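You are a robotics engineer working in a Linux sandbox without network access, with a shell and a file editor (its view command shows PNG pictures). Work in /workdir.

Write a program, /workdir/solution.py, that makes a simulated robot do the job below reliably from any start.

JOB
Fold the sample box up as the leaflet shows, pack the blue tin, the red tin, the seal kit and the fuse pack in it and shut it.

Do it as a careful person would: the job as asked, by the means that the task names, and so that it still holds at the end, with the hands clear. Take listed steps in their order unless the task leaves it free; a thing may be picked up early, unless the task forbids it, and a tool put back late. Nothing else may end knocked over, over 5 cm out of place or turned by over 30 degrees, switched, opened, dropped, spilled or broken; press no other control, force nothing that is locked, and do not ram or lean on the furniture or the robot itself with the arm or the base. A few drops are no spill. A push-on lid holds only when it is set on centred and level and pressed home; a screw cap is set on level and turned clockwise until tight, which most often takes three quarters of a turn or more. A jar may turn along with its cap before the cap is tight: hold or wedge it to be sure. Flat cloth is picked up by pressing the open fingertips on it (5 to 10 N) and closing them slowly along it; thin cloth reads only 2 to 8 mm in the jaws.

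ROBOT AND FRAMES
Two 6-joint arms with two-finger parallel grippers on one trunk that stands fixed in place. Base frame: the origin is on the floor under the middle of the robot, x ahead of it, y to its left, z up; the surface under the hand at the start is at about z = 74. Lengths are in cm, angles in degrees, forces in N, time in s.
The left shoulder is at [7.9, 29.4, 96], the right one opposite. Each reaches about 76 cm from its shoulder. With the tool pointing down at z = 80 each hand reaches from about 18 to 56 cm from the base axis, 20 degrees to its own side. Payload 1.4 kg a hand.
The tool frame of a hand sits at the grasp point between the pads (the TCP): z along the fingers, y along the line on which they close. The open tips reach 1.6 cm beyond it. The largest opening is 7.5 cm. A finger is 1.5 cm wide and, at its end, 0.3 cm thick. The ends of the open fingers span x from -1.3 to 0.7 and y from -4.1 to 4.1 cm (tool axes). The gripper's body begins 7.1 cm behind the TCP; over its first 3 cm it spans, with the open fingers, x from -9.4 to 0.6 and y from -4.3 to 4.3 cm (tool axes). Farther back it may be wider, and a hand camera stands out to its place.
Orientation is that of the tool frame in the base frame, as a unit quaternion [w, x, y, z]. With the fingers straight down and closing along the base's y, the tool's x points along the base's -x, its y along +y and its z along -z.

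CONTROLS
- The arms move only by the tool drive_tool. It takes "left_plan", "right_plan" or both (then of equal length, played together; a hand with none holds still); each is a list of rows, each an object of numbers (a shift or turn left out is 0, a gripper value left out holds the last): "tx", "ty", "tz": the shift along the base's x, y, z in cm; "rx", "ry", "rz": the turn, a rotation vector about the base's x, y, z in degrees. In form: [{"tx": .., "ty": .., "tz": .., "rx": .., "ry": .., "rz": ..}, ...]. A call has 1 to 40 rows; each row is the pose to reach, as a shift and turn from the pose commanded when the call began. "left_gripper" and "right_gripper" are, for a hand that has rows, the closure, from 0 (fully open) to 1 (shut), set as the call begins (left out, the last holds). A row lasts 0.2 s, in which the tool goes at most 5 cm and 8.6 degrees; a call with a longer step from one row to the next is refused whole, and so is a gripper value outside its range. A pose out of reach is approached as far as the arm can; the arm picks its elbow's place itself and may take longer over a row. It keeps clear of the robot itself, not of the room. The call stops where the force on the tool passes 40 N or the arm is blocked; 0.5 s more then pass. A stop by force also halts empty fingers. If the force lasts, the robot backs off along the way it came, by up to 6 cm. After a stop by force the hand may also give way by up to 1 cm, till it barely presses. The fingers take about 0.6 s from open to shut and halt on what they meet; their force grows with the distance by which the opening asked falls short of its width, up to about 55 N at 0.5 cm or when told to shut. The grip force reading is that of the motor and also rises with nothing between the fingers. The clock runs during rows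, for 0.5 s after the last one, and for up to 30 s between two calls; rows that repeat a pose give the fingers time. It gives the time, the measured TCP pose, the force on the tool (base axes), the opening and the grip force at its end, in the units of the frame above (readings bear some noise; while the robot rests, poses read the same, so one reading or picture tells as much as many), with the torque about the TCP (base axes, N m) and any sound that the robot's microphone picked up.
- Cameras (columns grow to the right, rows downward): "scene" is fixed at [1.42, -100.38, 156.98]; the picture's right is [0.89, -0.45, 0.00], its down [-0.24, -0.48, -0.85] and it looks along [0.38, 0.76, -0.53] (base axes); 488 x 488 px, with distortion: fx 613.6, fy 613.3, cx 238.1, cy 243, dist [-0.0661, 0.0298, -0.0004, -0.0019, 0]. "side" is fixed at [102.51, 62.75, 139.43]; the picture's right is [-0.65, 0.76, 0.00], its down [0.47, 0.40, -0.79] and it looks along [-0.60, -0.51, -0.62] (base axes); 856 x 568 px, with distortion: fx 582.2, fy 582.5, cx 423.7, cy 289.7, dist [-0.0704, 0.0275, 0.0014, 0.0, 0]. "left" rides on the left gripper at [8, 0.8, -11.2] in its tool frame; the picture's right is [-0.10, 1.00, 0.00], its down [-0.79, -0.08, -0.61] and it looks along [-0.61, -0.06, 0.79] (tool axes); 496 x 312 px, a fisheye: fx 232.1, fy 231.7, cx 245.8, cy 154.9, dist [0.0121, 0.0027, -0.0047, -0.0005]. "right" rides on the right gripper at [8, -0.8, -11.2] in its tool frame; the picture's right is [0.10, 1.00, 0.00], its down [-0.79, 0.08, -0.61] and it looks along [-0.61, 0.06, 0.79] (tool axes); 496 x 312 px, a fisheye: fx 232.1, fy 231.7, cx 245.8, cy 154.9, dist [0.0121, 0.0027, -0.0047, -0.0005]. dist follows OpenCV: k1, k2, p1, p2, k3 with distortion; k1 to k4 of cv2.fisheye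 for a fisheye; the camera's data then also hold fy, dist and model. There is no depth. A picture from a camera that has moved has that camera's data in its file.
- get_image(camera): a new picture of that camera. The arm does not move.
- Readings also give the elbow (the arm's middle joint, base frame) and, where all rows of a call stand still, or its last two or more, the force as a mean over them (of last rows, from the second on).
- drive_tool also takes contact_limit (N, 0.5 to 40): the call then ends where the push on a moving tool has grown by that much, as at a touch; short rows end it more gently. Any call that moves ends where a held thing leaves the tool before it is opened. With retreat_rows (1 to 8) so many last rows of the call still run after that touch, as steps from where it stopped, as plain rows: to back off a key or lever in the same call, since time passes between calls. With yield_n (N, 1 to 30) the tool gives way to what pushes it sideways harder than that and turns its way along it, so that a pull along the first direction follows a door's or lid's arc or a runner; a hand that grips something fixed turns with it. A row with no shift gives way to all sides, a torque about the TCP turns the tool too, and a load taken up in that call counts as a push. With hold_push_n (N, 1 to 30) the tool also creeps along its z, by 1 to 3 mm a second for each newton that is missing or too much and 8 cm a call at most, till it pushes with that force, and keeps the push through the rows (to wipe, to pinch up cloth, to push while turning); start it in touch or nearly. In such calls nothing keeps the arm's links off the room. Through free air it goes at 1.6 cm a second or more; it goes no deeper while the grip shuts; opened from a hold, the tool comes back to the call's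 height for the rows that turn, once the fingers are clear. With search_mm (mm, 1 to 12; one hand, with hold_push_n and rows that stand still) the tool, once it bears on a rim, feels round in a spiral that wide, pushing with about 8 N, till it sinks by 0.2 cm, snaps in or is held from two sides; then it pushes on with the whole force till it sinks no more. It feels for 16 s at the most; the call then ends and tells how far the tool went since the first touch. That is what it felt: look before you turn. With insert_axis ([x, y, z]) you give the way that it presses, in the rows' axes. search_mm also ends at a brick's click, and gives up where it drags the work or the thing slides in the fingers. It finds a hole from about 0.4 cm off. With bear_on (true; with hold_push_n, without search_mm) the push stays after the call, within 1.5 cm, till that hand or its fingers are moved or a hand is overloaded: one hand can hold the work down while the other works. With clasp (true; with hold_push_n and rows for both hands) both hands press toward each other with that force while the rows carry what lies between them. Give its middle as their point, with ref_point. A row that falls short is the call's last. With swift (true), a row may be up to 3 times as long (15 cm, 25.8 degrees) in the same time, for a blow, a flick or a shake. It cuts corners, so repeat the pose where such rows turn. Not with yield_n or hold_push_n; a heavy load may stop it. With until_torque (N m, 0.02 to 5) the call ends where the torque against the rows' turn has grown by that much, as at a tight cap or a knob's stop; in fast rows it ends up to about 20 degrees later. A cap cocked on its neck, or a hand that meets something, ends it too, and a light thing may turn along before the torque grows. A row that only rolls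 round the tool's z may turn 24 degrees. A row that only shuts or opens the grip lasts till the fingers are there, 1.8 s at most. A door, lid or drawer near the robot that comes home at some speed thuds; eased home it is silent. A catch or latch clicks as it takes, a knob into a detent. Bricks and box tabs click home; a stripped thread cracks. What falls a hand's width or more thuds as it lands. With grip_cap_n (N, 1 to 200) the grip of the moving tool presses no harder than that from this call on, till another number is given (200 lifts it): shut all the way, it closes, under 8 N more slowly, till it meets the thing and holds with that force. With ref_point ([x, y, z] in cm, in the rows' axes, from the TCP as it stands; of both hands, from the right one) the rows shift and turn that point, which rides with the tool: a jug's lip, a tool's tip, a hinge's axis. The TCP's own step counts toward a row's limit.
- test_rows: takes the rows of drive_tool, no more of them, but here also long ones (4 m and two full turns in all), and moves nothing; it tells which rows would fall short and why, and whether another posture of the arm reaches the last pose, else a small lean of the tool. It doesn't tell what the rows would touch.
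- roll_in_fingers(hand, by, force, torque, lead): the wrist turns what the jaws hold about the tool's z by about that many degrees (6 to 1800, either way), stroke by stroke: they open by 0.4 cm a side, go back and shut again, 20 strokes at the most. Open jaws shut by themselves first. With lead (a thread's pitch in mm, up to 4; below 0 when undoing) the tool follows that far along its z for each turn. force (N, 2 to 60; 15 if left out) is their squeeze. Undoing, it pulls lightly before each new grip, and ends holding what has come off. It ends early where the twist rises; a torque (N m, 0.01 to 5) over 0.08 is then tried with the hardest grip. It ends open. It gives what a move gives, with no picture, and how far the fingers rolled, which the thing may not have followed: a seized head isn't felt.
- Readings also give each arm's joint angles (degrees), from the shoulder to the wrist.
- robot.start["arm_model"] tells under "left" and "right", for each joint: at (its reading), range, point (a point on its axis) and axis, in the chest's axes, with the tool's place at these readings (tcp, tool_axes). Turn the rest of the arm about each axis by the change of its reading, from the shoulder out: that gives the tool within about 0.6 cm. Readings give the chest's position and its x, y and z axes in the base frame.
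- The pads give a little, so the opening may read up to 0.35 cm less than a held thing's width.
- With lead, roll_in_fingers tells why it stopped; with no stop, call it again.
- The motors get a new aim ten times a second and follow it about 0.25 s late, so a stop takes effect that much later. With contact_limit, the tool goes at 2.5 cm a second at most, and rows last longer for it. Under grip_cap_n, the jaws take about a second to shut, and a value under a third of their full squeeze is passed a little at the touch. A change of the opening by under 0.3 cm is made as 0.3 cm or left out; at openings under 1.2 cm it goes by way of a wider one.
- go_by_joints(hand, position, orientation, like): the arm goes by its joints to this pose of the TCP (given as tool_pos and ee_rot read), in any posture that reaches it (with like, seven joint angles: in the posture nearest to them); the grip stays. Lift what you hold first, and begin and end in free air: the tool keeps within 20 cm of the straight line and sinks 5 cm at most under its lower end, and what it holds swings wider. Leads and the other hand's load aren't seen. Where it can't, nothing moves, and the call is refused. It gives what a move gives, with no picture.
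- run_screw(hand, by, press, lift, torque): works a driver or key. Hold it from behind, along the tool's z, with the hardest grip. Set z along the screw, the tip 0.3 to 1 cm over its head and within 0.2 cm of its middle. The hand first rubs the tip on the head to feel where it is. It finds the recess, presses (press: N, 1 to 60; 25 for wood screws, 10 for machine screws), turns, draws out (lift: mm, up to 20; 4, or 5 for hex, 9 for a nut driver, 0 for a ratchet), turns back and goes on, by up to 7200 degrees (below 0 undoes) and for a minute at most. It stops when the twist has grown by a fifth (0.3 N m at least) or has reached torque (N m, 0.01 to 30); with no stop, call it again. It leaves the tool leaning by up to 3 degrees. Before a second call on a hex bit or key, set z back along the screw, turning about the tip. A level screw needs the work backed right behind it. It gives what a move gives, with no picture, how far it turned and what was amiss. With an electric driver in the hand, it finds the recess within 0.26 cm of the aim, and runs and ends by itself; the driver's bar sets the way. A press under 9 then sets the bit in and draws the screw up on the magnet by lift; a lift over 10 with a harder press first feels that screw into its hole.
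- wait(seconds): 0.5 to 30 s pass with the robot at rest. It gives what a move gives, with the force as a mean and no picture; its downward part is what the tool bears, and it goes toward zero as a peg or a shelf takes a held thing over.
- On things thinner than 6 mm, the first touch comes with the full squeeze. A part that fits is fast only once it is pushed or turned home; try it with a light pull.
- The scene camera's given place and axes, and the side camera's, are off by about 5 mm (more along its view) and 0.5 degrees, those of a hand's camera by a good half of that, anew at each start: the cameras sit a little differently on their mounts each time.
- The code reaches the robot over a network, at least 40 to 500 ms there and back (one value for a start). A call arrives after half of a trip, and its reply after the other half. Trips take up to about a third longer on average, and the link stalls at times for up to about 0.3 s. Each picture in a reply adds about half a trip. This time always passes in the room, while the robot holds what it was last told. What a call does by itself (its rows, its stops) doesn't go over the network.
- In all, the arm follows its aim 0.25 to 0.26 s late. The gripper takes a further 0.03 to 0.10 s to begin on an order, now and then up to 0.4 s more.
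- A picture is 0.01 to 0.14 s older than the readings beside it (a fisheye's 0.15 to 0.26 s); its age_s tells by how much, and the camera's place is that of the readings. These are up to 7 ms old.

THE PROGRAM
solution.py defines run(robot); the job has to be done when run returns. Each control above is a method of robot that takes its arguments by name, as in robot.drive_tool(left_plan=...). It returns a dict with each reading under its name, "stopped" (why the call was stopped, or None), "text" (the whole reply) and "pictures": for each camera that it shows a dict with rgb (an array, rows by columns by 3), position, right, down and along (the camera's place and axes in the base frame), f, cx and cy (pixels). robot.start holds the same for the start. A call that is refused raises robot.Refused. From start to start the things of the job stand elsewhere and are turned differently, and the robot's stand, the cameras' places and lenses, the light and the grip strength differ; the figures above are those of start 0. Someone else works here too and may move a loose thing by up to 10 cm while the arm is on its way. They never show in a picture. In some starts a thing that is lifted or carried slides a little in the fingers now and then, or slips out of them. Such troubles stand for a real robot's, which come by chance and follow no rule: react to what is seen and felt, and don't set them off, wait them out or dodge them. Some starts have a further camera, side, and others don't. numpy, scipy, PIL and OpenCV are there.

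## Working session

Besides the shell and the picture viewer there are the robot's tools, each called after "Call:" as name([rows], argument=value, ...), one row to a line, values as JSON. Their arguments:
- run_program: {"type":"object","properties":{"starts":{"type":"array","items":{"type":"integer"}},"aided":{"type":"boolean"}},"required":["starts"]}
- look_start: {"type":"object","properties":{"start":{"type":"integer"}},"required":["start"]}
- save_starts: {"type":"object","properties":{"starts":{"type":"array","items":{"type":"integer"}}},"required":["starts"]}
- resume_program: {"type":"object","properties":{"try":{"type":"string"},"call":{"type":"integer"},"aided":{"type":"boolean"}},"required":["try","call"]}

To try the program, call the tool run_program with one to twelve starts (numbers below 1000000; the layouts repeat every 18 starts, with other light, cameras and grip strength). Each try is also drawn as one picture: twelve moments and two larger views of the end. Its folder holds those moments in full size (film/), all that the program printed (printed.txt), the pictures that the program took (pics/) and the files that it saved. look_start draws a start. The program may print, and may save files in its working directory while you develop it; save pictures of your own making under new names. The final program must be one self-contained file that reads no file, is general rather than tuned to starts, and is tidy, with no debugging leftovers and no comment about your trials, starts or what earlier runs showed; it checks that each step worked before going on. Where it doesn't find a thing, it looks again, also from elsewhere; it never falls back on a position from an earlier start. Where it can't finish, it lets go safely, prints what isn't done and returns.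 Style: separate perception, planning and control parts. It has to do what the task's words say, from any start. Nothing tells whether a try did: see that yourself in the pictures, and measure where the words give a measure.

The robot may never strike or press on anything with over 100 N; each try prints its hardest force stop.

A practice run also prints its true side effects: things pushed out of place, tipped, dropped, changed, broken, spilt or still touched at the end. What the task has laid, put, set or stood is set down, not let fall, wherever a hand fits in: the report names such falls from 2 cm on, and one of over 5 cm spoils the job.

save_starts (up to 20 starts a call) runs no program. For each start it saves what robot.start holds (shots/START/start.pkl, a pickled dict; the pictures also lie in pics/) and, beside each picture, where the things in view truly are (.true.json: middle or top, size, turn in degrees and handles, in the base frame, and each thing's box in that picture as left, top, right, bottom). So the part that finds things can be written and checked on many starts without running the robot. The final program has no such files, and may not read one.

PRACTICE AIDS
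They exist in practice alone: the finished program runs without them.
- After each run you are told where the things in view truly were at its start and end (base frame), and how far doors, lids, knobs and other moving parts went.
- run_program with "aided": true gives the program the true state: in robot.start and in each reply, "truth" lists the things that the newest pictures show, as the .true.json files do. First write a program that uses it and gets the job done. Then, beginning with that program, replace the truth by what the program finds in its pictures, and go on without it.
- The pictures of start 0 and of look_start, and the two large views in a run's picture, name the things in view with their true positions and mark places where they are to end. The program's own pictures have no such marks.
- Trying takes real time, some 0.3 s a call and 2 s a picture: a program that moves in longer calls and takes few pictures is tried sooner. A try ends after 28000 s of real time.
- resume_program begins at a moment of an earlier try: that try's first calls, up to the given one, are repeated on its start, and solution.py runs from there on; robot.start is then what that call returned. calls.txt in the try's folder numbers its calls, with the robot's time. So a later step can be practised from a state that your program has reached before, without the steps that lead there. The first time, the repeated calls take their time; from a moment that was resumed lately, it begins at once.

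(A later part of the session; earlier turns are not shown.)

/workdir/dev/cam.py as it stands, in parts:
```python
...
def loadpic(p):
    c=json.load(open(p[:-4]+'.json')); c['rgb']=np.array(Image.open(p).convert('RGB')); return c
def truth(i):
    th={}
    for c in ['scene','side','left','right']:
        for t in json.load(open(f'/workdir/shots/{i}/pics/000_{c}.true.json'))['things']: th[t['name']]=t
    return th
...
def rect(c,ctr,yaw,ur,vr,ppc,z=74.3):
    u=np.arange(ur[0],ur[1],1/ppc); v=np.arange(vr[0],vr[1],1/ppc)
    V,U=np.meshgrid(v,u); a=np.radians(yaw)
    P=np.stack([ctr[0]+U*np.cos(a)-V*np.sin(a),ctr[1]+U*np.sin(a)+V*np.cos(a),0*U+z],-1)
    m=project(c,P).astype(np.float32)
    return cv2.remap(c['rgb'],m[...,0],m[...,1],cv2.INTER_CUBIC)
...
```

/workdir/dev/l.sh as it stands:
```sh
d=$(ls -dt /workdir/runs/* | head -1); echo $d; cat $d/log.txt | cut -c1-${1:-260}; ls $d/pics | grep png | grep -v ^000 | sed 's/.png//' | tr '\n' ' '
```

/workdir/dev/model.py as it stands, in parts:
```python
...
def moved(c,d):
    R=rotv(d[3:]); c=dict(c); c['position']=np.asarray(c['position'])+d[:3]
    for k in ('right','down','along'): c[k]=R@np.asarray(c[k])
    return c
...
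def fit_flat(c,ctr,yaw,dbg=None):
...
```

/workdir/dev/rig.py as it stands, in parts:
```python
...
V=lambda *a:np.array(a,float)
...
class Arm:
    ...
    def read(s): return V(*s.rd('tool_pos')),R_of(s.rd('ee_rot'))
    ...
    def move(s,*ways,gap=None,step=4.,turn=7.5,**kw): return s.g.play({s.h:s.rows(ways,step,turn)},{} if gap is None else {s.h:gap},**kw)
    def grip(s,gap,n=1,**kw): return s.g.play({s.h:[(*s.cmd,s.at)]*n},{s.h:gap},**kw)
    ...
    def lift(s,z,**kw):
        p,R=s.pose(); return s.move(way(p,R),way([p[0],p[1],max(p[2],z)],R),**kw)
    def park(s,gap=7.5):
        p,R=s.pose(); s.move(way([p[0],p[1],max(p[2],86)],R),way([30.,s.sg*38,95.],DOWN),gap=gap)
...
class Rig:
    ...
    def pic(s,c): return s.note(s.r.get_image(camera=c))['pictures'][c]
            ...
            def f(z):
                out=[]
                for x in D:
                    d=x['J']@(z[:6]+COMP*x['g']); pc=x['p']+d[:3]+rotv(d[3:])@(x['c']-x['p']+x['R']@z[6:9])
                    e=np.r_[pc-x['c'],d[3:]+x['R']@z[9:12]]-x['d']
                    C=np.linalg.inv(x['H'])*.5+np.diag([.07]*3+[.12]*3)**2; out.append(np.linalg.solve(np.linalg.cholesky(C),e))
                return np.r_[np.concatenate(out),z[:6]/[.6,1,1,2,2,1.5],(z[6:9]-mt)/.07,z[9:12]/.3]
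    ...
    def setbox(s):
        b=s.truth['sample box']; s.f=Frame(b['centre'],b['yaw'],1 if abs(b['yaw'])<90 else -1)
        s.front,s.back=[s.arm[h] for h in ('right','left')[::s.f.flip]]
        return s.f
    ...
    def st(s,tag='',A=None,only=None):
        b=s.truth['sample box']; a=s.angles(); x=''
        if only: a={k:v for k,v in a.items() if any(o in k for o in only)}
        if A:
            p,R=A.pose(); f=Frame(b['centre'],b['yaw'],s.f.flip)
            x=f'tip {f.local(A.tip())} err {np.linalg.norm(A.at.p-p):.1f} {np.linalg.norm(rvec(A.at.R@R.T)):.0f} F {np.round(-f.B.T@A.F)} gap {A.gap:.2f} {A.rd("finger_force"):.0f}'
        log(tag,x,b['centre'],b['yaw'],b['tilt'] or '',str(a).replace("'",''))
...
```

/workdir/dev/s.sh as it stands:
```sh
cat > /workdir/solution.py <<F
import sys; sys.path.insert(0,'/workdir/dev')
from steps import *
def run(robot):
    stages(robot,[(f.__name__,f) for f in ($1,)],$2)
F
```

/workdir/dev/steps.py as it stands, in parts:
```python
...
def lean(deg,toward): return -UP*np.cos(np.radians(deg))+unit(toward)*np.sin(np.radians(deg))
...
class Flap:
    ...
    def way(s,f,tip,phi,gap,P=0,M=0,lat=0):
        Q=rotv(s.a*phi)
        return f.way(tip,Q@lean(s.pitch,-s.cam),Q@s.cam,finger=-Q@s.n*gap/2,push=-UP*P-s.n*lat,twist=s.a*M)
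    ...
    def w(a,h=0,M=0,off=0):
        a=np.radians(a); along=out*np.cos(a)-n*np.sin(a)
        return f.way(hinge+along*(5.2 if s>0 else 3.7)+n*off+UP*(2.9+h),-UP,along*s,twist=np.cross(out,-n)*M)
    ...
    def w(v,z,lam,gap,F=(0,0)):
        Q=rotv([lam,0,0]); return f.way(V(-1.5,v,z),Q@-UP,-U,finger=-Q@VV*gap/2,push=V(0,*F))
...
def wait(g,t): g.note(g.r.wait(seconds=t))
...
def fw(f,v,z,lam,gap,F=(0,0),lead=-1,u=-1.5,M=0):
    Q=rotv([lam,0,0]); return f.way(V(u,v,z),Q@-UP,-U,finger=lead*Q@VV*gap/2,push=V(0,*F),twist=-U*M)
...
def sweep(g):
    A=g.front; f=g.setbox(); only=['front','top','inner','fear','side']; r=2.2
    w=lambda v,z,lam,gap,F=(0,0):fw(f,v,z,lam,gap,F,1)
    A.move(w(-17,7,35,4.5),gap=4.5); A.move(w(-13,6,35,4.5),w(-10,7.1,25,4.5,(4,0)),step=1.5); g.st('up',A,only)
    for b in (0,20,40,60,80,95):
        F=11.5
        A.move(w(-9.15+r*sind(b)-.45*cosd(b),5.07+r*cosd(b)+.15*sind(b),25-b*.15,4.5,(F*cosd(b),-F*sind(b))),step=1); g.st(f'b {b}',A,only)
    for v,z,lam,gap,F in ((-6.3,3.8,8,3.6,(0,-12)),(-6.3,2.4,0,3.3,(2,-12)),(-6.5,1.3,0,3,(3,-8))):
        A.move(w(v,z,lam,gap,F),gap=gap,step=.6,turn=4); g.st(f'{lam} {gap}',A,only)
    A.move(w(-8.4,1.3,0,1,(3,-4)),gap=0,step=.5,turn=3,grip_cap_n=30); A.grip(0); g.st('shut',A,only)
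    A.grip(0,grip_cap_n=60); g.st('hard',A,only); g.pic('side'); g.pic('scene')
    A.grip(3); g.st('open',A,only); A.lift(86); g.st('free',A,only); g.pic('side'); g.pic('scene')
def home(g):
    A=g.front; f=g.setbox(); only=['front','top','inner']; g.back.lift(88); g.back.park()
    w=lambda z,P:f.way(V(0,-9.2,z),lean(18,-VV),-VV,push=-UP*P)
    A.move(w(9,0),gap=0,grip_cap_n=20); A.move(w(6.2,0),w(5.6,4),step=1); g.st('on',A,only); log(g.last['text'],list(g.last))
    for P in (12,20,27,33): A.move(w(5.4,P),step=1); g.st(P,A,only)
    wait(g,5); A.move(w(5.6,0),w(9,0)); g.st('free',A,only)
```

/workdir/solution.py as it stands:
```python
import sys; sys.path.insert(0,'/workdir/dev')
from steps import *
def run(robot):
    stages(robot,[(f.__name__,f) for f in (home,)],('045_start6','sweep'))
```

```bash
cd /workdir; grep -o "'right_elbow'.*" runs/046_start6/log.txt; python3 - <<'E'
s=open('dev/steps.py').read()
s=s.replace("for b in (0,20,40,60,80,95):\n        F=11.5","for b in (0,25,50):\n        F=10-b*-.03")
s=s.replace("    for v,z,lam,gap,F in ((-6.3,3.8,8,3.6,(0,-12))","""    for v,z,F in ((-8.1,5.9,(3,-12)),(-8.6,5.3,(1,-15)),(-8.8,5.2,(0,-19))):
        A.move(w(v,z,12,6,F),gap=6,step=1); g.st(f'z {z}',A,only)
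    wait(g,6); A.move(w(-7,5.2,10,4.5,(3,-8)),gap=4.5,step=1); g.st('in',A,only)
    for v,z,lam,gap,F in ((-6.3,3.8,8,3.6,(0,-12))""")
s=s.replace("A.move(w(-8.4,1.3,0,1,(3,-4)),gap=0","A.move(w(-8.4,1.3,0,1,(3,-8)),gap=0")
s=s.replace("g.st('hard',A,only); g.pic('side'); g.pic('scene')\n    A.grip(3); g.st('open',A,only); A.lift(86); g.st('free',A,only); g.pic('side'); g.pic('scene')","g.st('hard',A,only); log(g.last['text'][-200:])\n    A.grip(3); g.st('open',A,only); A.lift(84); g.st('free',A,only)")
s=s.replace("; g.back.lift(88); g.back.park()","").replace("; log(g.last['text'],list(g.last))","")
open('dev/steps.py','w').write(s)
E
sh dev/s.sh sweep,home "('045_start6','fup')"
```

```text
'right_elbow', "right joints allow a turn about the tool's z of", 'chest position', 'chest axes', 'truth', 'pictures']
```

Call:
resume_program(try="045_start6", call=178, aided=true)

```text
start 6: the program ran to its end; ended at 438 s after 22 calls; force stops 0; side effects: sample box is still touched; picture: runs/047_start6/film.png
truly, at the start (base frame, cm): sample box middle [39.1, -6.4, 74.1], turned 10.0 degrees; blue tin middle [49.8, -34.0, 74.9], turned -15.0 degrees; sample box inside top [39.0, -6.2, 74.3], turned 10.0 degrees; red tin middle [41.3, -41.3, 74.9], turned -170.0 degrees; seal kit middle [56.4, 25.5, 74.9], turned 14.0 degrees; fuse pack middle [43.1, 35.6, 74.9], turned 116.0 degrees; sample box inner wall middle [41.9, -23.3, 74.1], turned to 0.0 degrees (shut 90.0, open 0.0); sample box back wall middle [37.1, 5.1, 74.1], turned to -0.0 degrees (shut 90.0, open 0.0); sample box lid middle [35.3, 16.0, 74.1], turned to 0.0 degrees (shut 90.0, open 0.0); sample box wall top middle [41.4, -20.6, 74.1], turned to -0.0 degrees (shut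 90.0, open 0.0); sample box left lid wing middle [24.3, 14.5, 74.1], turned to 0.0 degrees (shut 90.0, open 0.0); sample box front wall middle [41.0, -17.9, 74.1], turned to -0.0 degrees (shut 90.0, open 0.0); sample box left back ear middle [25.2, 3.0, 74.1], turned to 0.0 degrees (shut 90.0, open 0.0); sample box left front ear middle [29.1, -20.0, 74.1], turned to -0.0 degrees (shut 90.0, open 0.0); sample box right lid wing middle [46.2, 18.2, 74.1], turned to 0.0 degrees (shut 90.0, open 0.0); sample box lid flap middle [33.5, 26.5, 74.1], turned to 0.0 degrees (shut 90.0, open 0.0)
truly, at the end (base frame, cm): sample box middle [35.8, -4.4, 74.1], turned -1.0 degrees; blue tin middle [49.8, -34.0, 74.9], turned -15.0 degrees; sample box inside top [35.8, -4.3, 74.3], turned -1.0 degrees; red tin middle [41.3, -41.3, 74.9], turned -170.0 degrees; seal kit middle [56.7, 25.8, 74.9], turned 15.0 degrees; fuse pack middle [43.1, 35.6, 74.9], turned 116.0 degrees; sample box wall top middle [35.6, -13.3, 79.2], turned to 69.7 degrees (shut 90.0, open 0.0); sample box back wall middle [36.0, 7.2, 74.2], turned to 0.0 degrees (shut 90.0, open 0.0); sample box left back ear middle [29.0, 4.8, 76.7], turned to 85.2 degrees (shut 90.0, open 0.0); sample box right back ear middle [43.0, 4.5, 76.7], turned to 83.8 degrees (shut 90.0, open 0.0); sample box right front ear middle [42.4, -13.4, 76.7], turned to 89.6 degrees (shut 90.0, open 0.0); sample box inner wall middle [35.6, -12.9, 76.9], turned to 108.2 degrees (shut 90.0, open 0.0); sample box front wall middle [35.6, -13.6, 76.6], turned to 89.8 degrees (shut 90.0, open 0.0); sample box left side middle [26.1, -4.2, 76.6], turned to 88.3 degrees (shut 90.0, open 0.0); sample box right side middle [45.5, -4.6, 76.6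], turned to 88.3 degrees (shut 90.0, open 0.0); sample box left front ear middle [28.8, -13.1, 76.7], turned to 89.6 degrees (shut 90.0, open 0.0)
truly, parts that move: sample box inner wall turns from 90 (shut) to 0 (open) degrees: 0 at the start, -0.1 to 109.6 on the way, 108.2 at the end; sample box back wall turns from 90 (shut) to 0 (open) degrees: -0 at the start, -0 to 0.1 on the way, 0 at the end; sample box lid turns from 90 (shut) to 0 (open) degrees: 0 at the start, 0 to 0 on the way, 0 at the end; sample box wall top turns from 90 (shut) to 0 (open) degrees: -0 at the start, -0 to 97.2 on the way, 69.7 at the end; sample box left lid wing turns from 90 (shut) to 0 (open) degrees: 0 at the start, 0 to 0 on the way, 0 at the end; sample box front wall turns from 90 (shut) to 0 (open) degrees: -0 at the start, -0.2 to 92.3 on the way, 89.8 at the end; sample box left back ear turns from 90 (shut) to 0 (open) degrees: 0 at the start, 0 to 85.5 on the way, 85.2 at the end; sample box left front ear turns from 90 (shut) to 0 (open) degrees: -0 at the start, -0 to 110.5 on the way, 89.6 at the end
ckpt sweep 196
```

```bash
cd /workdir; sh dev/l.sh 200 | grep -v '^squeeze\|^left_\|^right_' 
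```

```text
/workdir/runs/047_start6
== sweep
up tip [ -1.51 -11.25   6.22] err 0.7 3 F [0. 3. 2.] gap 4.49 0 [35.8, -4.4, 74.1] -1.0  {front: 89, inner: 10, -fear: 90, -side: 84, +fear: 89, +side: 82, wall top: 9}
b 0 tip [-1.58 -9.53  7.16] err 2.1 5 F [4. 3. 0.] gap 4.47 0 [35.8, -4.4, 74.1] -1.0  {front: 91, inner: 16, -fear: 101, -side: 83, +fear: 98, +side: 82, wall top: 17}
b 25 tip [-1.6  -8.69  6.87] err 2.0 5 F [ 0.  5. -4.] gap 4.47 0 [35.8, -4.4, 74.1] -1.0  {front: 92, inner: 21, -fear: 110, -side: 83, +fear: 105, +side: 82, wall top: 25}
b 50 tip [-1.55 -8.01  6.06] err 1.8 4 F [ 2.  3. -5.] gap 4.49 0 [35.8, -4.4, 74.1] -1.0  {front: 92, inner: 22, -fear: 110, -side: 83, +fear: 105, +side: 81, wall top: 43}
z 5.9 tip [-1.37 -9.22  5.15] err 1.7 4 F [-2. -3. -6.] gap 6.05 2 [35.8, -4.4, 74.1] -1.0  {front: 83, inner: 27, -fear: 88, -side: 84, +fear: 92, +side: 83, wall top: 64}
z 5.3 tip [-1.3  -9.81  4.29] err 1.7 3 F [  1.  -6. -10.] gap 6.07 4 [35.8, -4.4, 74.1] -1.0  {front: 76, inner: 30, -fear: 88, -side: 88, +fear: 88, +side: 88, wall top: 79}
z 5.2 tip [-1.27 -9.8   4.08] err 1.9 3 F [  1.  -5. -13.] gap 6.09 5 [35.8, -4.4, 74.1] -1.0  {front: 77, inner: 35, -fear: 89, -side: 89, +fear: 89, +side: 89, wall top: 78}
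in tip [-1.5  -8.35  4.25] err 0.9 2 F [-1.  0. -2.] gap 4.49 0 [35.8, -4.5, 74.1] -1.0  {front: 82, inner: 32, -fear: 90, -side: 89, +fear: 90, +side: 89, wall top: 79}
8 3.6 tip [-1.41 -8.38  2.68] err 0.9 1 F [ 5.  1. -7.] gap 3.61 1 [35.8, -4.5, 74.1] -1.0  {front: 88, inner: 50, -fear: 90, -side: 90, +fear: 90, +side: 90, wall top: 90}
0 3.3 tip [-1.48 -7.62  1.36] err 1.1 1 F [ 3.  3. -4.] gap 3.34 2 [35.8, -4.5, 74.1] -1.0  {front: 88, inner: 51, -fear: 90, -side: 90, +fear: 90, +side: 90, wall top: 97}
0 3 tip [-1.52 -7.72  1.19] err 0.2 0 F [ 4.  4. -7.] gap 2.96 2 [35.8, -4.5, 74.1] -1.0  {front: 89, inner: 55, -fear: 90, -side: 90, +fear: 90, +side: 90, wall top: 97}
shut tip [-1.53 -8.37  1.15] err 0.4 1 F [ 7.  6. -7.] gap 1.68 26 [35.8, -4.5, 74.1] -1.0  {front: 89, inner: 92, -fear: 90, -side: 88, +fear: 90, +side: 88, wall top: 77}
hard tip [-1.51 -8.79  1.16] err 0.2 0 F [-2.  1. -7.] gap 0.84 58 [35.8, -4.4, 74.1] -1.0  {front: 90, inner: 110, -fear: 90, -side: 88, +fear: 90, +side: 88, wall top: 71}
ow: [21.49, -22.31, 117.49]
right joints allow a turn about the tool's z of: [90.0, -150.0]
chest position: [-0.02, -0.01, 95.98]
chest axes: [[1.0, 0.0, 0.0003], [0.0, 1.0, 0.0], [-0.0003, 0.0, 1.0]]
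open tip [-0.84 -8.07  0.43] err 1.3 2 F [-0.  1. -1.] gap 3.04 0 [35.8, -4.4, 74.1] -1.0  {front: 90, inner: 108, -fear: 90, -side: 88, +fear: 90, +side: 88, wall top: 70}
free tip [-0.89 -8.28  8.03] err 0.4 1 F [-4. -3.  2.] gap 3.04 0 [35.8, -4.4, 74.1] -1.0  {front: 90, inner: 108, -fear: 90, -side: 88, +fear: 90, +side: 88, wall top: 70}
ckpt sweep 196 t 431.9
== home
  TEXT 435.4 ['the right forearm leant on something, up to 12 N']
  TEXT 437.2 ['right SHORT: row 5 (row 5: the arm would meet the other arm; short by 1.0 cm and 1.0 degrees)', 'the right forearm leant on something, up to 14 N']
STOP  [35.8, -4.4, 74.1] -1.0  {front: 90, inner: 108, -bear: 85, -fear: 90, -side: 88, +bear: 84, +fear: 90, +side: 88, wall top: 70}
244_side 245_scene 
```

```bash
cd /workdir; ls runs/016_start6/pics | grep png | tr '\n' ' '; python3 - <<'E'
import sys,glob; sys.path.insert(0,'dev')
from model import *; from cam import *
t=truth(6)['sample box']; out=[]
for p in sorted(glob.glob('runs/016_start6/pics/*_right.png'))[1:5]:
    c=loadpic(p); d=fit_flat(c,t['centre'],t['yaw'])[0]; c=moved(c,d)
    im=rect(c,t['centre'],t['yaw'],(-10,0),(-21,-6),36); im=np.ascontiguousarray(im)
    for v in (-19.85,-19.55,-14.74,-14.07,-9.15,-8.63,-8.33): x=int((v+21)*36); cv2.line(im,(x,0),(x,25),(255,0,0),1); cv2.line(im,(x,290),(x,360),(255,0,0),1)
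    out.append(im)
cv2.imwrite('/tmp/w/a.png',np.vstack([np.hstack(out[:2]),np.hstack(out[2:])])[...,::-1])
E
```

```text
000_left.png 000_right.png 000_scene.png 000_side.png 003_right.png 006_right.png 008_right.png 011_right.png 015_left.png 017_left.png 020_left.png 022_left.png 
```

View /tmp/w/a.png

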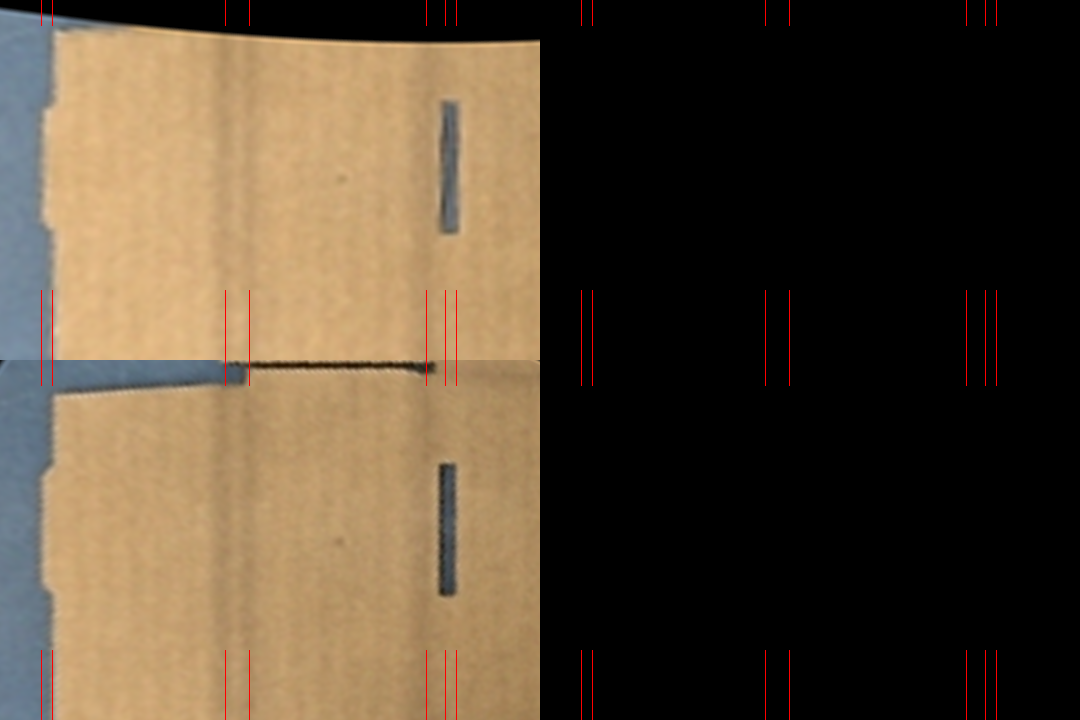

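```bash
cd /workdir; python3 - <<'E'
s=open('dev/steps.py').read()
i=s.index("def home(g)")
s=s[:i]+'''def home(g):
    A,H=g.front,g.back; f=g.setbox(); only=['front','top','inner']
    H.lift(84); g.st('off',H,only); A.move(f.way(V(0,-24,12),-UP,-U))
    H.move(f.way(V(-4,-4,6),lean(25,-VV),VV),gap=7.5); g.pic(H.h); g.st('look',H,only); H.move(f.way(V(-2,14,12),-UP,-U))
    w=lambda z,P:f.way(V(0,-9.2,z),lean(18,-VV),-VV,push=-UP*P)
    A.move(w(9,0),gap=0,grip_cap_n=20); g.st('over',A,only); A.move(w(6.2,0),w(5.6,0),step=1); g.st('on',A,only)
    for P in (6,12,20,27,33): A.move(w(5.4,P),step=1); g.st(P,A,only)
    wait(g,5); A.move(w(5.6,0),w(9,0)); g.st('free',A,only)
'''
open('dev/steps.py','w').write(s)
E
sh dev/s.sh home "('047_start6','sweep')"
```

```text
(no output)
```

Call:
resume_program(try="047_start6", call=196, aided=true)

```text
start 6: the program ran to its end; ended at 447 s after 9 calls; force stops 0; side effects: none; picture: runs/048_start6/film.png
truly, at the start (base frame, cm): sample box middle [39.1, -6.4, 74.1], turned 10.0 degrees; blue tin middle [49.8, -34.0, 74.9], turned -15.0 degrees; sample box inside top [39.0, -6.2, 74.3], turned 10.0 degrees; red tin middle [41.3, -41.3, 74.9], turned -170.0 degrees; seal kit middle [56.4, 25.5, 74.9], turned 14.0 degrees; fuse pack middle [43.1, 35.6, 74.9], turned 116.0 degrees; sample box inner wall middle [41.9, -23.3, 74.1], turned to 0.0 degrees (shut 90.0, open 0.0); sample box back wall middle [37.1, 5.1, 74.1], turned to -0.0 degrees (shut 90.0, open 0.0); sample box lid middle [35.3, 16.0, 74.1], turned to 0.0 degrees (shut 90.0, open 0.0); sample box wall top middle [41.4, -20.6, 74.1], turned to -0.0 degrees (shut 90.0, open 0.0); sample box left lid wing middle [24.3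, 14.5, 74.1], turned to 0.0 degrees (shut 90.0, open 0.0); sample box front wall middle [41.0, -17.9, 74.1], turned to -0.0 degrees (shut 90.0, open 0.0); sample box left back ear middle [25.2, 3.0, 74.1], turned to 0.0 degrees (shut 90.0, open 0.0); sample box left front ear middle [29.1, -20.0, 74.1], turned to -0.0 degrees (shut 90.0, open 0.0); sample box right lid wing middle [46.2, 18.2, 74.1], turned to 0.0 degrees (shut 90.0, open 0.0); sample box lid flap middle [33.5, 26.5, 74.1], turned to 0.0 degrees (shut 90.0, open 0.0)
truly, at the end (base frame, cm): sample box middle [35.8, -4.4, 74.2], turned -1.0 degrees; blue tin middle [49.8, -34.0, 74.9], turned -15.0 degrees; sample box inside top [35.8, -4.3, 74.3], turned -1.0 degrees; red tin middle [41.3, -41.3, 74.9], turned -170.0 degrees; seal kit middle [56.7, 25.8, 74.9], turned 15.0 degrees; fuse pack middle [43.1, 35.6, 74.9], turned 116.0 degrees; sample box wall top middle [35.6, -13.3, 79.2], turned to 69.8 degrees (shut 90.0, open 0.0); sample box inner wall middle [35.6, -12.9, 76.9], turned to 108.3 degrees (shut 90.0, open 0.0); sample box front wall middle [35.6, -13.6, 76.6], turned to 89.8 degrees (shut 90.0, open 0.0); sample box right front ear middle [42.4, -13.4, 76.7], turned to 89.6 degrees (shut 90.0, open 0.0); sample box left back ear middle [29.0, 4.8, 76.7], turned to 85.2 degrees (shut 90.0, open 0.0); sample box back wall middle [36.1, 7.2, 74.2], turned to 0.0 degrees (shut 90.0, open 0.0); sample box right back ear middle [43.0, 4.5, 76.7], turned to 83.8 degrees (shut 90.0, open 0.0); sample box right side middle [45.5, -4.7, 76.6], turned to 88.3 degrees (shut 90.0, open 0.0); sample box left side middle [26.1, -4.2, 76.6], turned to 88.3 degrees (shut 90.0, open 0.0); sample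 box lid middle [36.3, 18.3, 74.2], turned to -0.0 degrees (shut 90.0, open 0.0)
truly, parts that move: sample box inner wall turns from 90 (shut) to 0 (open) degrees: 0 at the start, 0 to 109.6 on the way, 108.3 at the end; sample box back wall turns from 90 (shut) to 0 (open) degrees: -0 at the start, -0 to -0 on the way, 0 at the end; sample box lid turns from 90 (shut) to 0 (open) degrees: 0 at the start, 0 to 0 on the way, -0 at the end; sample box wall top turns from 90 (shut) to 0 (open) degrees: -0 at the start, -0 to 97.2 on the way, 69.8 at the end; sample box left lid wing turns from 90 (shut) to 0 (open) degrees: 0 at the start, 0 to 0.1 on the way, 0.1 at the end; sample box front wall turns from 90 (shut) to 0 (open) degrees: -0 at the start, -0 to 92.3 on the way, 89.8 at the end; sample box left back ear turns from 90 (shut) to 0 (open) degrees: 0 at the start, 0 to 85.3 on the way, 85.2 at the end; sample box left front ear turns from 90 (shut) to 0 (open) degrees: -0 at the start, -0 to 110.5 on the way, 89.6 at the end
```

```bash
cd /workdir; sh dev/l.sh 200 | grep -v '^squeeze\|^left_\|^right_'; python3 -c "
import cv2,glob
p=sorted(glob.glob('runs/048*/pics/*left.png'))[-1]; cv2.imwrite('/tmp/w/a.png',cv2.resize(cv2.imread(p),None,fx=2.4,fy=2.4,interpolation=cv2.INTER_CUBIC))" 
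```

```text
/workdir/runs/048_start6
== home
off tip [-0.37  5.15  8.14] err 0.2 0 F [-0.  1.  3.] gap 0.00 0 [35.8, -4.4, 74.2] -1.0  {front: 90, inner: 108, wall top: 70}
look tip [-3.82 -3.76  6.2 ] err 0.4 1 F [ 5. -5.  1.] gap 7.48 0 [35.8, -4.4, 74.2] -1.0  {front: 90, inner: 108, wall top: 70}
over tip [-0.02 -9.29  9.14] err 0.2 1 F [-3. -3.  1.] gap 0.00 45 [35.8, -4.4, 74.2] -1.0  {front: 90, inner: 108, wall top: 70}
  TEXT 445.6 ['right SHORT: row 1 (row 1: the arm would meet the other arm; short by 0.7 cm and 0.0 degrees)']
STOP  [35.8, -4.4, 74.2] -1.0  {front: 90, inner: 108, -bear: 85, -fear: 90, -side: 88, +bear: 84, +fear: 90, +side: 88, wall top: 70}
247_left 252_side 253_scene 
```

View /tmp/w/a.png

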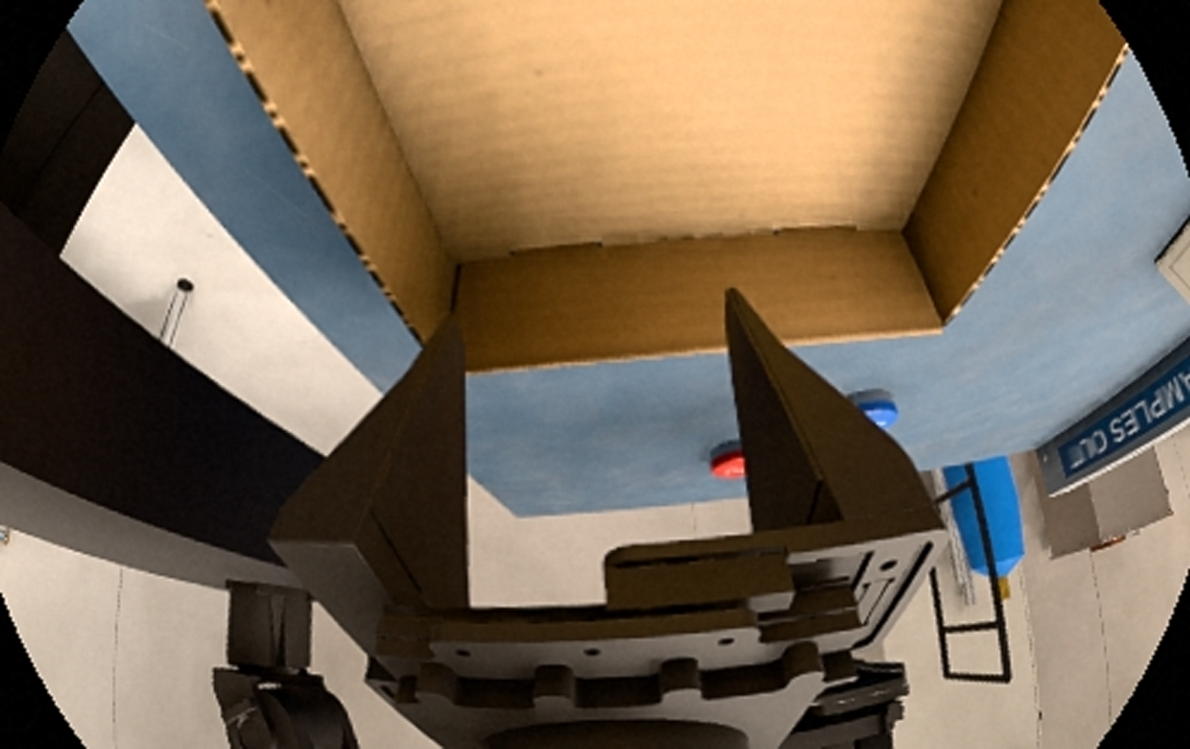

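```bash
cd /workdir; python3 - <<'E'
s=open('dev/steps.py').read()
i=s.index("    H.lift(84); g.st('off'"); j=s.index("    w=lambda z,P:f.way(V(0,-9.2,z)")
s=s[:i]+"    H.park(); g.st('off',H,only)\n"+s[j:]
open('dev/steps.py','w').write(s)
E
```

```text
(no output)
```

Call:
resume_program(try="047_start6", call=196, aided=true)

```text
start 6: the program ran to its end; ended at 456 s after 10 calls; force stops 0; side effects: none; picture: runs/049_start6/film.png
truly, at the start (base frame, cm): sample box middle [39.1, -6.4, 74.1], turned 10.0 degrees; blue tin middle [49.8, -34.0, 74.9], turned -15.0 degrees; sample box inside top [39.0, -6.2, 74.3], turned 10.0 degrees; red tin middle [41.3, -41.3, 74.9], turned -170.0 degrees; seal kit middle [56.4, 25.5, 74.9], turned 14.0 degrees; fuse pack middle [43.1, 35.6, 74.9], turned 116.0 degrees; sample box inner wall middle [41.9, -23.3, 74.1], turned to 0.0 degrees (shut 90.0, open 0.0); sample box back wall middle [37.1, 5.1, 74.1], turned to -0.0 degrees (shut 90.0, open 0.0); sample box lid middle [35.3, 16.0, 74.1], turned to 0.0 degrees (shut 90.0, open 0.0); sample box wall top middle [41.4, -20.6, 74.1], turned to -0.0 degrees (shut 90.0, open 0.0); sample box left lid wing middle [24.3, 14.5, 74.1], turned to 0.0 degrees (shut 90.0, open 0.0); sample box front wall middle [41.0, -17.9, 74.1], turned to -0.0 degrees (shut 90.0, open 0.0); sample box left back ear middle [25.2, 3.0, 74.1], turned to 0.0 degrees (shut 90.0, open 0.0); sample box left front ear middle [29.1, -20.0, 74.1], turned to -0.0 degrees (shut 90.0, open 0.0); sample box right lid wing middle [46.2, 18.2, 74.1], turned to 0.0 degrees (shut 90.0, open 0.0); sample box lid flap middle [33.5, 26.5, 74.1], turned to 0.0 degrees (shut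 90.0, open 0.0)
truly, at the end (base frame, cm): sample box middle [36.3, -3.8, 74.2], turned -1.0 degrees; blue tin middle [49.8, -34.0, 74.9], turned -15.0 degrees; sample box inside top [36.3, -3.6, 74.3], turned -1.0 degrees; red tin middle [41.3, -41.3, 74.9], turned -170.0 degrees; seal kit middle [56.7, 25.8, 74.9], turned 15.0 degrees; fuse pack middle [43.1, 35.6, 74.9], turned 116.0 degrees; sample box wall top middle [36.1, -12.7, 79.2], turned to 70.2 degrees (shut 90.0, open 0.0); sample box inner wall middle [36.1, -12.2, 76.9], turned to 107.1 degrees (shut 90.0, open 0.0); sample box front wall middle [36.1, -13.0, 76.6], turned to 89.7 degrees (shut 90.0, open 0.0); sample box left front ear middle [29.3, -12.5, 76.7], turned to 89.6 degrees (shut 90.0, open 0.0); sample box right front ear middle [42.9, -12.8, 76.7], turned to 89.6 degrees (shut 90.0, open 0.0); sample box left side middle [26.6, -3.6, 76.6], turned to 88.4 degrees (shut 90.0, open 0.0); sample box right side middle [46.0, -4.0, 76.6], turned to 88.3 degrees (shut 90.0, open 0.0); sample box left back ear middle [29.5, 5.4, 76.7], turned to 85.2 degrees (shut 90.0, open 0.0); sample box right back ear middle [43.4, 5.2, 76.7], turned to 83.7 degrees (shut 90.0, open 0.0); sample box back wall middle [36.5, 7.8, 74.2], turned to -0.1 degrees (shut 90.0, open 0.0)
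truly, parts that move: sample box inner wall turns from 90 (shut) to 0 (open) degrees: 0 at the start, 0 to 108.4 on the way, 107.1 at the end; sample box back wall turns from 90 (shut) to 0 (open) degrees: -0 at the start, -0.1 to -0 on the way, -0.1 at the end; sample box lid turns from 90 (shut) to 0 (open) degrees: 0 at the start, 0 to 0 on the way, 0 at the end; sample box wall top turns from 90 (shut) to 0 (open) degrees: -0 at the start, -0 to 70.4 on the way, 70.2 at the end; sample box left lid wing turns from 90 (shut) to 0 (open) degrees: 0 at the start, 0 to 0 on the way, 0 at the end; sample box front wall turns from 90 (shut) to 0 (open) degrees: -0 at the start, -0 to 89.8 on the way, 89.7 at the end; sample box left back ear turns from 90 (shut) to 0 (open) degrees: 0 at the start, 0 to 85.2 on the way, 85.2 at the end; sample box left front ear turns from 90 (shut) to 0 (open) degrees: -0 at the start, -0 to 89.6 on the way, 89.6 at the end
ckpt home 206
```

```bash
cd /workdir; sh dev/l.sh 200 
```

```text
/workdir/runs/049_start6
== home
off tip [-7.67 41.76 19.43] err 0.1 0 F [4. 2. 2.] gap 7.50 0 [36.3, -3.8, 74.1] -1.0  {front: 90, inner: 108, wall top: 70}
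over tip [-0.55 -9.93  8.85] err 0.2 0 F [-4. -3.  0.] gap 0.00 45 [36.3, -3.8, 74.1] -1.0  {front: 90, inner: 108, wall top: 70}
on tip [-0.43 -9.73  5.95] err 0.4 1 F [-1.  0.  0.] gap 0.00 45 [36.3, -3.8, 74.1] -1.0  {front: 90, inner: 108, wall top: 70}
6 tip [-0.51 -9.76  5.65] err 0.3 0 F [ 3.  2. -7.] gap 0.00 45 [36.3, -3.8, 74.2] -1.0  {front: 90, inner: 108, wall top: 70}
12 tip [-0.6  -9.8   5.71] err 0.3 0 F [  2.   3. -14.] gap 0.00 44 [36.3, -3.8, 74.2] -1.0  {front: 90, inner: 108, wall top: 70}
20 tip [-0.66 -9.94  5.77] err 0.4 0 F [  2.   2. -22.] gap 0.00 45 [36.3, -3.8, 74.2] -1.0  {front: 90, inner: 108, wall top: 70}
27 tip [ -0.64 -10.1    5.8 ] err 0.5 1 F [  2.   2. -29.] gap 0.00 45 [36.3, -3.8, 74.2] -1.0  {front: 90, inner: 108, wall top: 70}
33 tip [ -0.88 -10.14   5.62] err 0.5 1 F [  2.   3. -34.] gap 0.00 45 [36.3, -3.8, 74.2] -1.0  {front: 90, inner: 108, wall top: 70}
free tip [ -0.59 -10.15   8.68] err 0.5 1 F [1. 0. 2.] gap 0.00 44 [36.3, -3.8, 74.2] -1.0  {front: 90, inner: 107, wall top: 70}
ckpt home 206 t 455.9ls: cannot access '/workdir/runs/049_start6/pics': No such file or directory
```

```bash
cd /workdir; sed -i "s/    H.park(); g.st('off',H,only)/    H.lift(86); H.park(); f=g.setbox()/; s/f.way(V(0,-9.2,z),lean(18,-VV)/f.way(V(0,-8.9,z),lean(15,-VV)/" dev/steps.py
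```

```text
(no output)
```

Call:
resume_program(try="047_start6", call=196, aided=true)

```text
start 6: the program ran to its end; ended at 457 s after 11 calls; force stops 0; side effects: none; picture: runs/050_start6/film.png
truly, at the start (base frame, cm): sample box middle [39.1, -6.4, 74.1], turned 10.0 degrees; blue tin middle [49.8, -34.0, 74.9], turned -15.0 degrees; sample box inside top [39.0, -6.2, 74.3], turned 10.0 degrees; red tin middle [41.3, -41.3, 74.9], turned -170.0 degrees; seal kit middle [56.4, 25.5, 74.9], turned 14.0 degrees; fuse pack middle [43.1, 35.6, 74.9], turned 116.0 degrees; sample box inner wall middle [41.9, -23.3, 74.1], turned to 0.0 degrees (shut 90.0, open 0.0); sample box back wall middle [37.1, 5.1, 74.1], turned to -0.0 degrees (shut 90.0, open 0.0); sample box lid middle [35.3, 16.0, 74.1], turned to 0.0 degrees (shut 90.0, open 0.0); sample box wall top middle [41.4, -20.6, 74.1], turned to -0.0 degrees (shut 90.0, open 0.0); sample box left lid wing middle [24.3, 14.5, 74.1], turned to 0.0 degrees (shut 90.0, open 0.0); sample box front wall middle [41.0, -17.9, 74.1], turned to -0.0 degrees (shut 90.0, open 0.0); sample box left back ear middle [25.2, 3.0, 74.1], turned to 0.0 degrees (shut 90.0, open 0.0); sample box left front ear middle [29.1, -20.0, 74.1], turned to -0.0 degrees (shut 90.0, open 0.0); sample box right lid wing middle [46.2, 18.2, 74.1], turned to 0.0 degrees (shut 90.0, open 0.0); sample box lid flap middle [33.5, 26.5, 74.1], turned to 0.0 degrees (shut 90.0, open 0.0)
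truly, at the end (base frame, cm): sample box middle [35.8, -4.5, 74.2], turned -1.0 degrees; blue tin middle [49.8, -34.0, 74.9], turned -15.0 degrees; sample box inside top [35.8, -4.3, 74.3], turned -1.0 degrees; red tin middle [41.3, -41.3, 74.9], turned -170.0 degrees; seal kit middle [56.7, 25.8, 74.9], turned 15.0 degrees; fuse pack middle [43.1, 35.6, 74.9], turned 116.0 degrees; sample box wall top middle [35.6, -13.3, 79.2], turned to 70.2 degrees (shut 90.0, open 0.0); sample box inner wall middle [35.6, -12.9, 76.9], turned to 107.1 degrees (shut 90.0, open 0.0); sample box front wall middle [35.6, -13.6, 76.6], turned to 89.7 degrees (shut 90.0, open 0.0); sample box right front ear middle [42.4, -13.4, 76.7], turned to 89.6 degrees (shut 90.0, open 0.0); sample box left front ear middle [28.8, -13.1, 76.7], turned to 89.6 degrees (shut 90.0, open 0.0); sample box right side middle [45.5, -4.7, 76.6], turned to 88.4 degrees (shut 90.0, open 0.0); sample box left side middle [26.1, -4.2, 76.6], turned to 88.4 degrees (shut 90.0, open 0.0); sample box right back ear middle [43.0, 4.5, 76.7], turned to 83.8 degrees (shut 90.0, open 0.0); sample box left back ear middle [29.0, 4.8, 76.7], turned to 85.2 degrees (shut 90.0, open 0.0); sample box back wall middle [36.1, 7.2, 74.2], turned to -0.0 degrees (shut 90.0, open 0.0)
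truly, parts that move: sample box inner wall turns from 90 (shut) to 0 (open) degrees: 0 at the start, 0 to 108.4 on the way, 107.1 at the end; sample box back wall turns from 90 (shut) to 0 (open) degrees: -0 at the start, -0.1 to -0 on the way, -0 at the end; sample box lid turns from 90 (shut) to 0 (open) degrees: 0 at the start, 0 to 0 on the way, 0 at the end; sample box wall top turns from 90 (shut) to 0 (open) degrees: -0 at the start, -0 to 70.6 on the way, 70.2 at the end; sample box left lid wing turns from 90 (shut) to 0 (open) degrees: 0 at the start, 0 to 0 on the way, 0 at the end; sample box front wall turns from 90 (shut) to 0 (open) degrees: -0 at the start, -0 to 89.8 on the way, 89.7 at the end; sample box left back ear turns from 90 (shut) to 0 (open) degrees: 0 at the start, 0 to 85.2 on the way, 85.2 at the end; sample box left front ear turns from 90 (shut) to 0 (open) degrees: -0 at the start, -0 to 89.6 on the way, 89.6 at the end
ckpt home 207
```

```bash
cd /workdir; sh dev/l.sh 200 
```

```text
/workdir/runs/050_start6
== home
over tip [-0.07 -8.98  8.78] err 0.2 1 F [-3. -3.  3.] gap 0.00 44 [35.8, -4.4, 74.2] -1.0  {front: 90, inner: 108, wall top: 70}
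on tip [-0.   -8.86  5.93] err 0.3 1 F [ 4.  6. -1.] gap 0.00 45 [35.8, -4.4, 74.2] -1.0  {front: 90, inner: 108, wall top: 70}
6 tip [ 0.05 -8.64  5.46] err 0.3 1 F [ 1.  2. -7.] gap 0.00 44 [35.8, -4.4, 74.2] -1.0  {front: 90, inner: 108, wall top: 70}
12 tip [-0.01 -8.71  5.51] err 0.2 1 F [ -1.   0. -13.] gap 0.00 45 [35.8, -4.4, 74.2] -1.0  {front: 90, inner: 108, wall top: 70}
20 tip [-0.09 -8.79  5.57] err 0.2 1 F [ -0.   1. -22.] gap 0.00 45 [35.8, -4.4, 74.2] -1.0  {front: 90, inner: 108, wall top: 70}
27 tip [-0.12 -8.87  5.57] err 0.2 1 F [  2.   5. -27.] gap 0.00 44 [35.8, -4.4, 74.2] -1.0  {front: 90, inner: 108, wall top: 70}
33 tip [-0.14 -9.07  5.63] err 0.3 1 F [  0.   0. -33.] gap 0.00 44 [35.8, -4.4, 74.2] -1.0  {front: 90, inner: 107, wall top: 70}
free tip [-0.08 -9.    8.66] err 0.4 0 F [0. 1. 3.] gap 0.00 45 [35.8, -4.5, 74.2] -1.0  {front: 90, inner: 107, wall top: 70}
ckpt home 207 t 456.9ls: cannot access '/workdir/runs/050_start6/pics': No such file or directory
```

```bash
cd /workdir; python3 - <<'E'
s=open('dev/steps.py').read()
i=s.index("def home(g)")
s=s[:i]+'''def home(g):
    A,H=g.front,g.back; f=g.setbox(); only=['front','top','inner']
    w=lambda z,F=(0,0),lam=0:fw(f,-8.85,z,lam,0,F)
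    def st(t): g.st(t,A,['x']); log('   ',[g.truth['sample box '+k]['now'] for k in ('front wall','wall top','inner wall')])
    for cap,P in ((8,0),(14,24),(24,33)):
        A.move(w(3),gap=3,step=1.5); A.move(w(3),gap=0,grip_cap_n=cap); A.grip(0,6); st(f'cap {cap}')
        A.move(w(1.5,(0,-P)),step=.5); st(P); A.grip(0,8); st(P); A.move(w(2),gap=3); st('open')
    A.move(w(2.5),gap=0,grip_cap_n=40); A.grip(0,4)
    for lam in (-6,6): A.move(fw(f,-8.85,2.5,lam,0,(0,-20)),turn=2); st(f'rock {lam}')
    A.move(w(2),gap=3); A.lift(84); st('free')
'''
open('dev/steps.py','w').write(s)
E
```

```text
(no output)
```

Call:
resume_program(try="047_start6", call=196, aided=true)

```text
start 6: the program ran to its end; ended at 456 s after 14 calls; force stops 1, the hardest at 40 N; side effects: sample box is still touched; sample box front is still touched; sample box inner is still touched; picture: runs/051_start6/film.png
truly, at the start (base frame, cm): sample box middle [39.1, -6.4, 74.1], turned 10.0 degrees; blue tin middle [49.8, -34.0, 74.9], turned -15.0 degrees; sample box inside top [39.0, -6.2, 74.3], turned 10.0 degrees; red tin middle [41.3, -41.3, 74.9], turned -170.0 degrees; seal kit middle [56.4, 25.5, 74.9], turned 14.0 degrees; fuse pack middle [43.1, 35.6, 74.9], turned 116.0 degrees; sample box inner wall middle [41.9, -23.3, 74.1], turned to 0.0 degrees (shut 90.0, open 0.0); sample box back wall middle [37.1, 5.1, 74.1], turned to -0.0 degrees (shut 90.0, open 0.0); sample box lid middle [35.3, 16.0, 74.1], turned to 0.0 degrees (shut 90.0, open 0.0); sample box wall top middle [41.4, -20.6, 74.1], turned to -0.0 degrees (shut 90.0, open 0.0); sample box left lid wing middle [24.3, 14.5, 74.1], turned to 0.0 degrees (shut 90.0, open 0.0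); sample box front wall middle [41.0, -17.9, 74.1], turned to -0.0 degrees (shut 90.0, open 0.0); sample box left back ear middle [25.2, 3.0, 74.1], turned to 0.0 degrees (shut 90.0, open 0.0); sample box left front ear middle [29.1, -20.0, 74.1], turned to -0.0 degrees (shut 90.0, open 0.0); sample box right lid wing middle [46.2, 18.2, 74.1], turned to 0.0 degrees (shut 90.0, open 0.0); sample box lid flap middle [33.5, 26.5, 74.1], turned to 0.0 degrees (shut 90.0, open 0.0)
truly, at the end (base frame, cm): sample box middle [35.7, -5.3, 74.2], turned -2.0 degrees; blue tin middle [49.8, -34.0, 74.9], turned -15.0 degrees; sample box inside top [35.7, -5.1, 74.3], turned -2.0 degrees; red tin middle [41.3, -41.3, 74.9], turned -170.0 degrees; seal kit middle [56.7, 25.8, 74.9], turned 15.0 degrees; fuse pack middle [43.1, 35.6, 74.9], turned 116.0 degrees; sample box inner wall middle [35.5, -12.8, 77.2], turned to 84.2 degrees (shut 90.0, open 0.0); sample box front wall middle [35.5, -14.5, 76.6], turned to 87.8 degrees (shut 90.0, open 0.0); sample box wall top middle [35.5, -14.3, 79.2], turned to 70.0 degrees (shut 90.0, open 0.0); sample box back wall middle [36.1, 6.4, 74.2], turned to 0.0 degrees (shut 90.0, open 0.0); sample box left front ear middle [28.7, -13.9, 76.7], turned to 89.4 degrees (shut 90.0, open 0.0); sample box left back ear middle [29.0, 4.0, 76.7], turned to 85.2 degrees (shut 90.0, open 0.0); sample box right front ear middle [42.3, -14.3, 76.7], turned to 89.4 degrees (shut 90.0, open 0.0); sample box right back ear middle [43.0, 3.7, 76.7], turned to 83.7 degrees (shut 90.0, open 0.0); sample box left side middle [26.0, -5.0, 76.6], turned to 88.1 degrees (shut 90.0, open 0.0); sample box right side middle [45.5, -5.5, 76.6], turned to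 88.1 degrees (shut 90.0, open 0.0)
truly, parts that move: sample box inner wall turns from 90 (shut) to 0 (open) degrees: 0 at the start, 0 to 111.2 on the way, 84.2 at the end; sample box back wall turns from 90 (shut) to 0 (open) degrees: -0 at the start, -0 to -0 on the way, 0 at the end; sample box lid turns from 90 (shut) to 0 (open) degrees: 0 at the start, 0 to 0 on the way, 0 at the end; sample box wall top turns from 90 (shut) to 0 (open) degrees: -0 at the start, -0 to 70.3 on the way, 70 at the end; sample box left lid wing turns from 90 (shut) to 0 (open) degrees: 0 at the start, 0 to 0 on the way, 0 at the end; sample box front wall turns from 90 (shut) to 0 (open) degrees: -0 at the start, -0 to 90.1 on the way, 87.8 at the end; sample box left back ear turns from 90 (shut) to 0 (open) degrees: 0 at the start, 0 to 85.2 on the way, 85.2 at the end; sample box left front ear turns from 90 (shut) to 0 (open) degrees: -0 at the start, -0 to 90.5 on the way, 89.4 at the end
```

```bash
cd /workdir; sh dev/l.sh 200 
```

```text
/workdir/runs/051_start6
== home
cap 8 tip [-1.56 -8.87  3.08] err 0.1 0 F [ 1. -1.  0.] gap 0.86 30 [35.8, -4.4, 74.1] -1.0  {}
    [90.0, 68.8, 111.2]
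0 tip [-1.54 -8.87  2.96] err 1.5 0 F [ 2.  1. -8.] gap 0.86 29 [35.8, -4.4, 74.1] -1.0  {}
    [90.0, 68.8, 111.2]
0 tip [-1.54 -8.87  2.96] err 1.5 0 F [ 2.  1. -9.] gap 0.86 29 [35.8, -4.4, 74.1] -1.0  {}
    [90.0, 68.8, 111.1]
open tip [-1.37 -8.65  2.88] err 0.9 1 F [ 3.  1. -4.] gap 2.96 0 [35.8, -4.4, 74.1] -1.0  {}
    [87.4, 66.2, 84.6]
cap 14 tip [-1.4  -8.79  3.05] err 0.1 0 F [ 2.  1. -1.] gap 1.11 14 [35.8, -4.4, 74.1] -1.0  {}
    [90.0, 70.0, 103.6]
24 tip [-1.5  -8.84  2.45] err 0.9 0 F [  2.   0. -28.] gap 1.18 18 [35.8, -4.4, 74.1] -1.0  {}
    [89.9, 70.1, 104.1]
24 tip [-1.48 -8.83  2.18] err 0.7 0 F [  2.   1. -26.] gap 1.15 16 [35.8, -4.4, 74.1] -1.0  {}
    [90.1, 69.7, 104.9]
  TEXT 455.2 ['stopped in row 2 (right hand): the force on the tool passed its limit at 40 N (the readings are from after the stop); the commanded pose is now the measured one']
STOP  [35.7, -5.3, 74.2] -2.0  {front: 88, inner: 84, -bear: 85, -fear: 89, -side: 88, +bear: 84, +fear: 89, +side: 88, wall top: 70}
258_side 259_scene 
```

```bash
cd /workdir; python3 - <<'E'
s=open('dev/steps.py').read()
i=s.index("    for cap,P in ((8,0)")
s=s[:i]+'''    w1=lambda v,z,F=(0,0):fw(f,v,z,-3,3,F,1)
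    A.move(w1(-7.4,7),gap=3); A.move(w1(-7.4,1.6),step=1.5)
    for F in (6,10,14,17): A.move(w1(-8.3,1.4,(-F,-.45*F)),step=.7); A.grip(3,3); st(F)
    A.move(w1(-7.6,1.6)); st('off')
    A.move(w(1.5),gap=1.6); A.move(w(1.5),gap=0,grip_cap_n=22); A.grip(0,6); st('cap')
    for P in (20,30): A.move(w(1.0,(0,-P)),step=.5); st(P)
    A.move(w(1.4,(0,-3))); A.move(w(1.4),gap=2); st('open'); A.lift(84); st('free')
'''
open('dev/steps.py','w').write(s)
E
```

```text
(no output)
```

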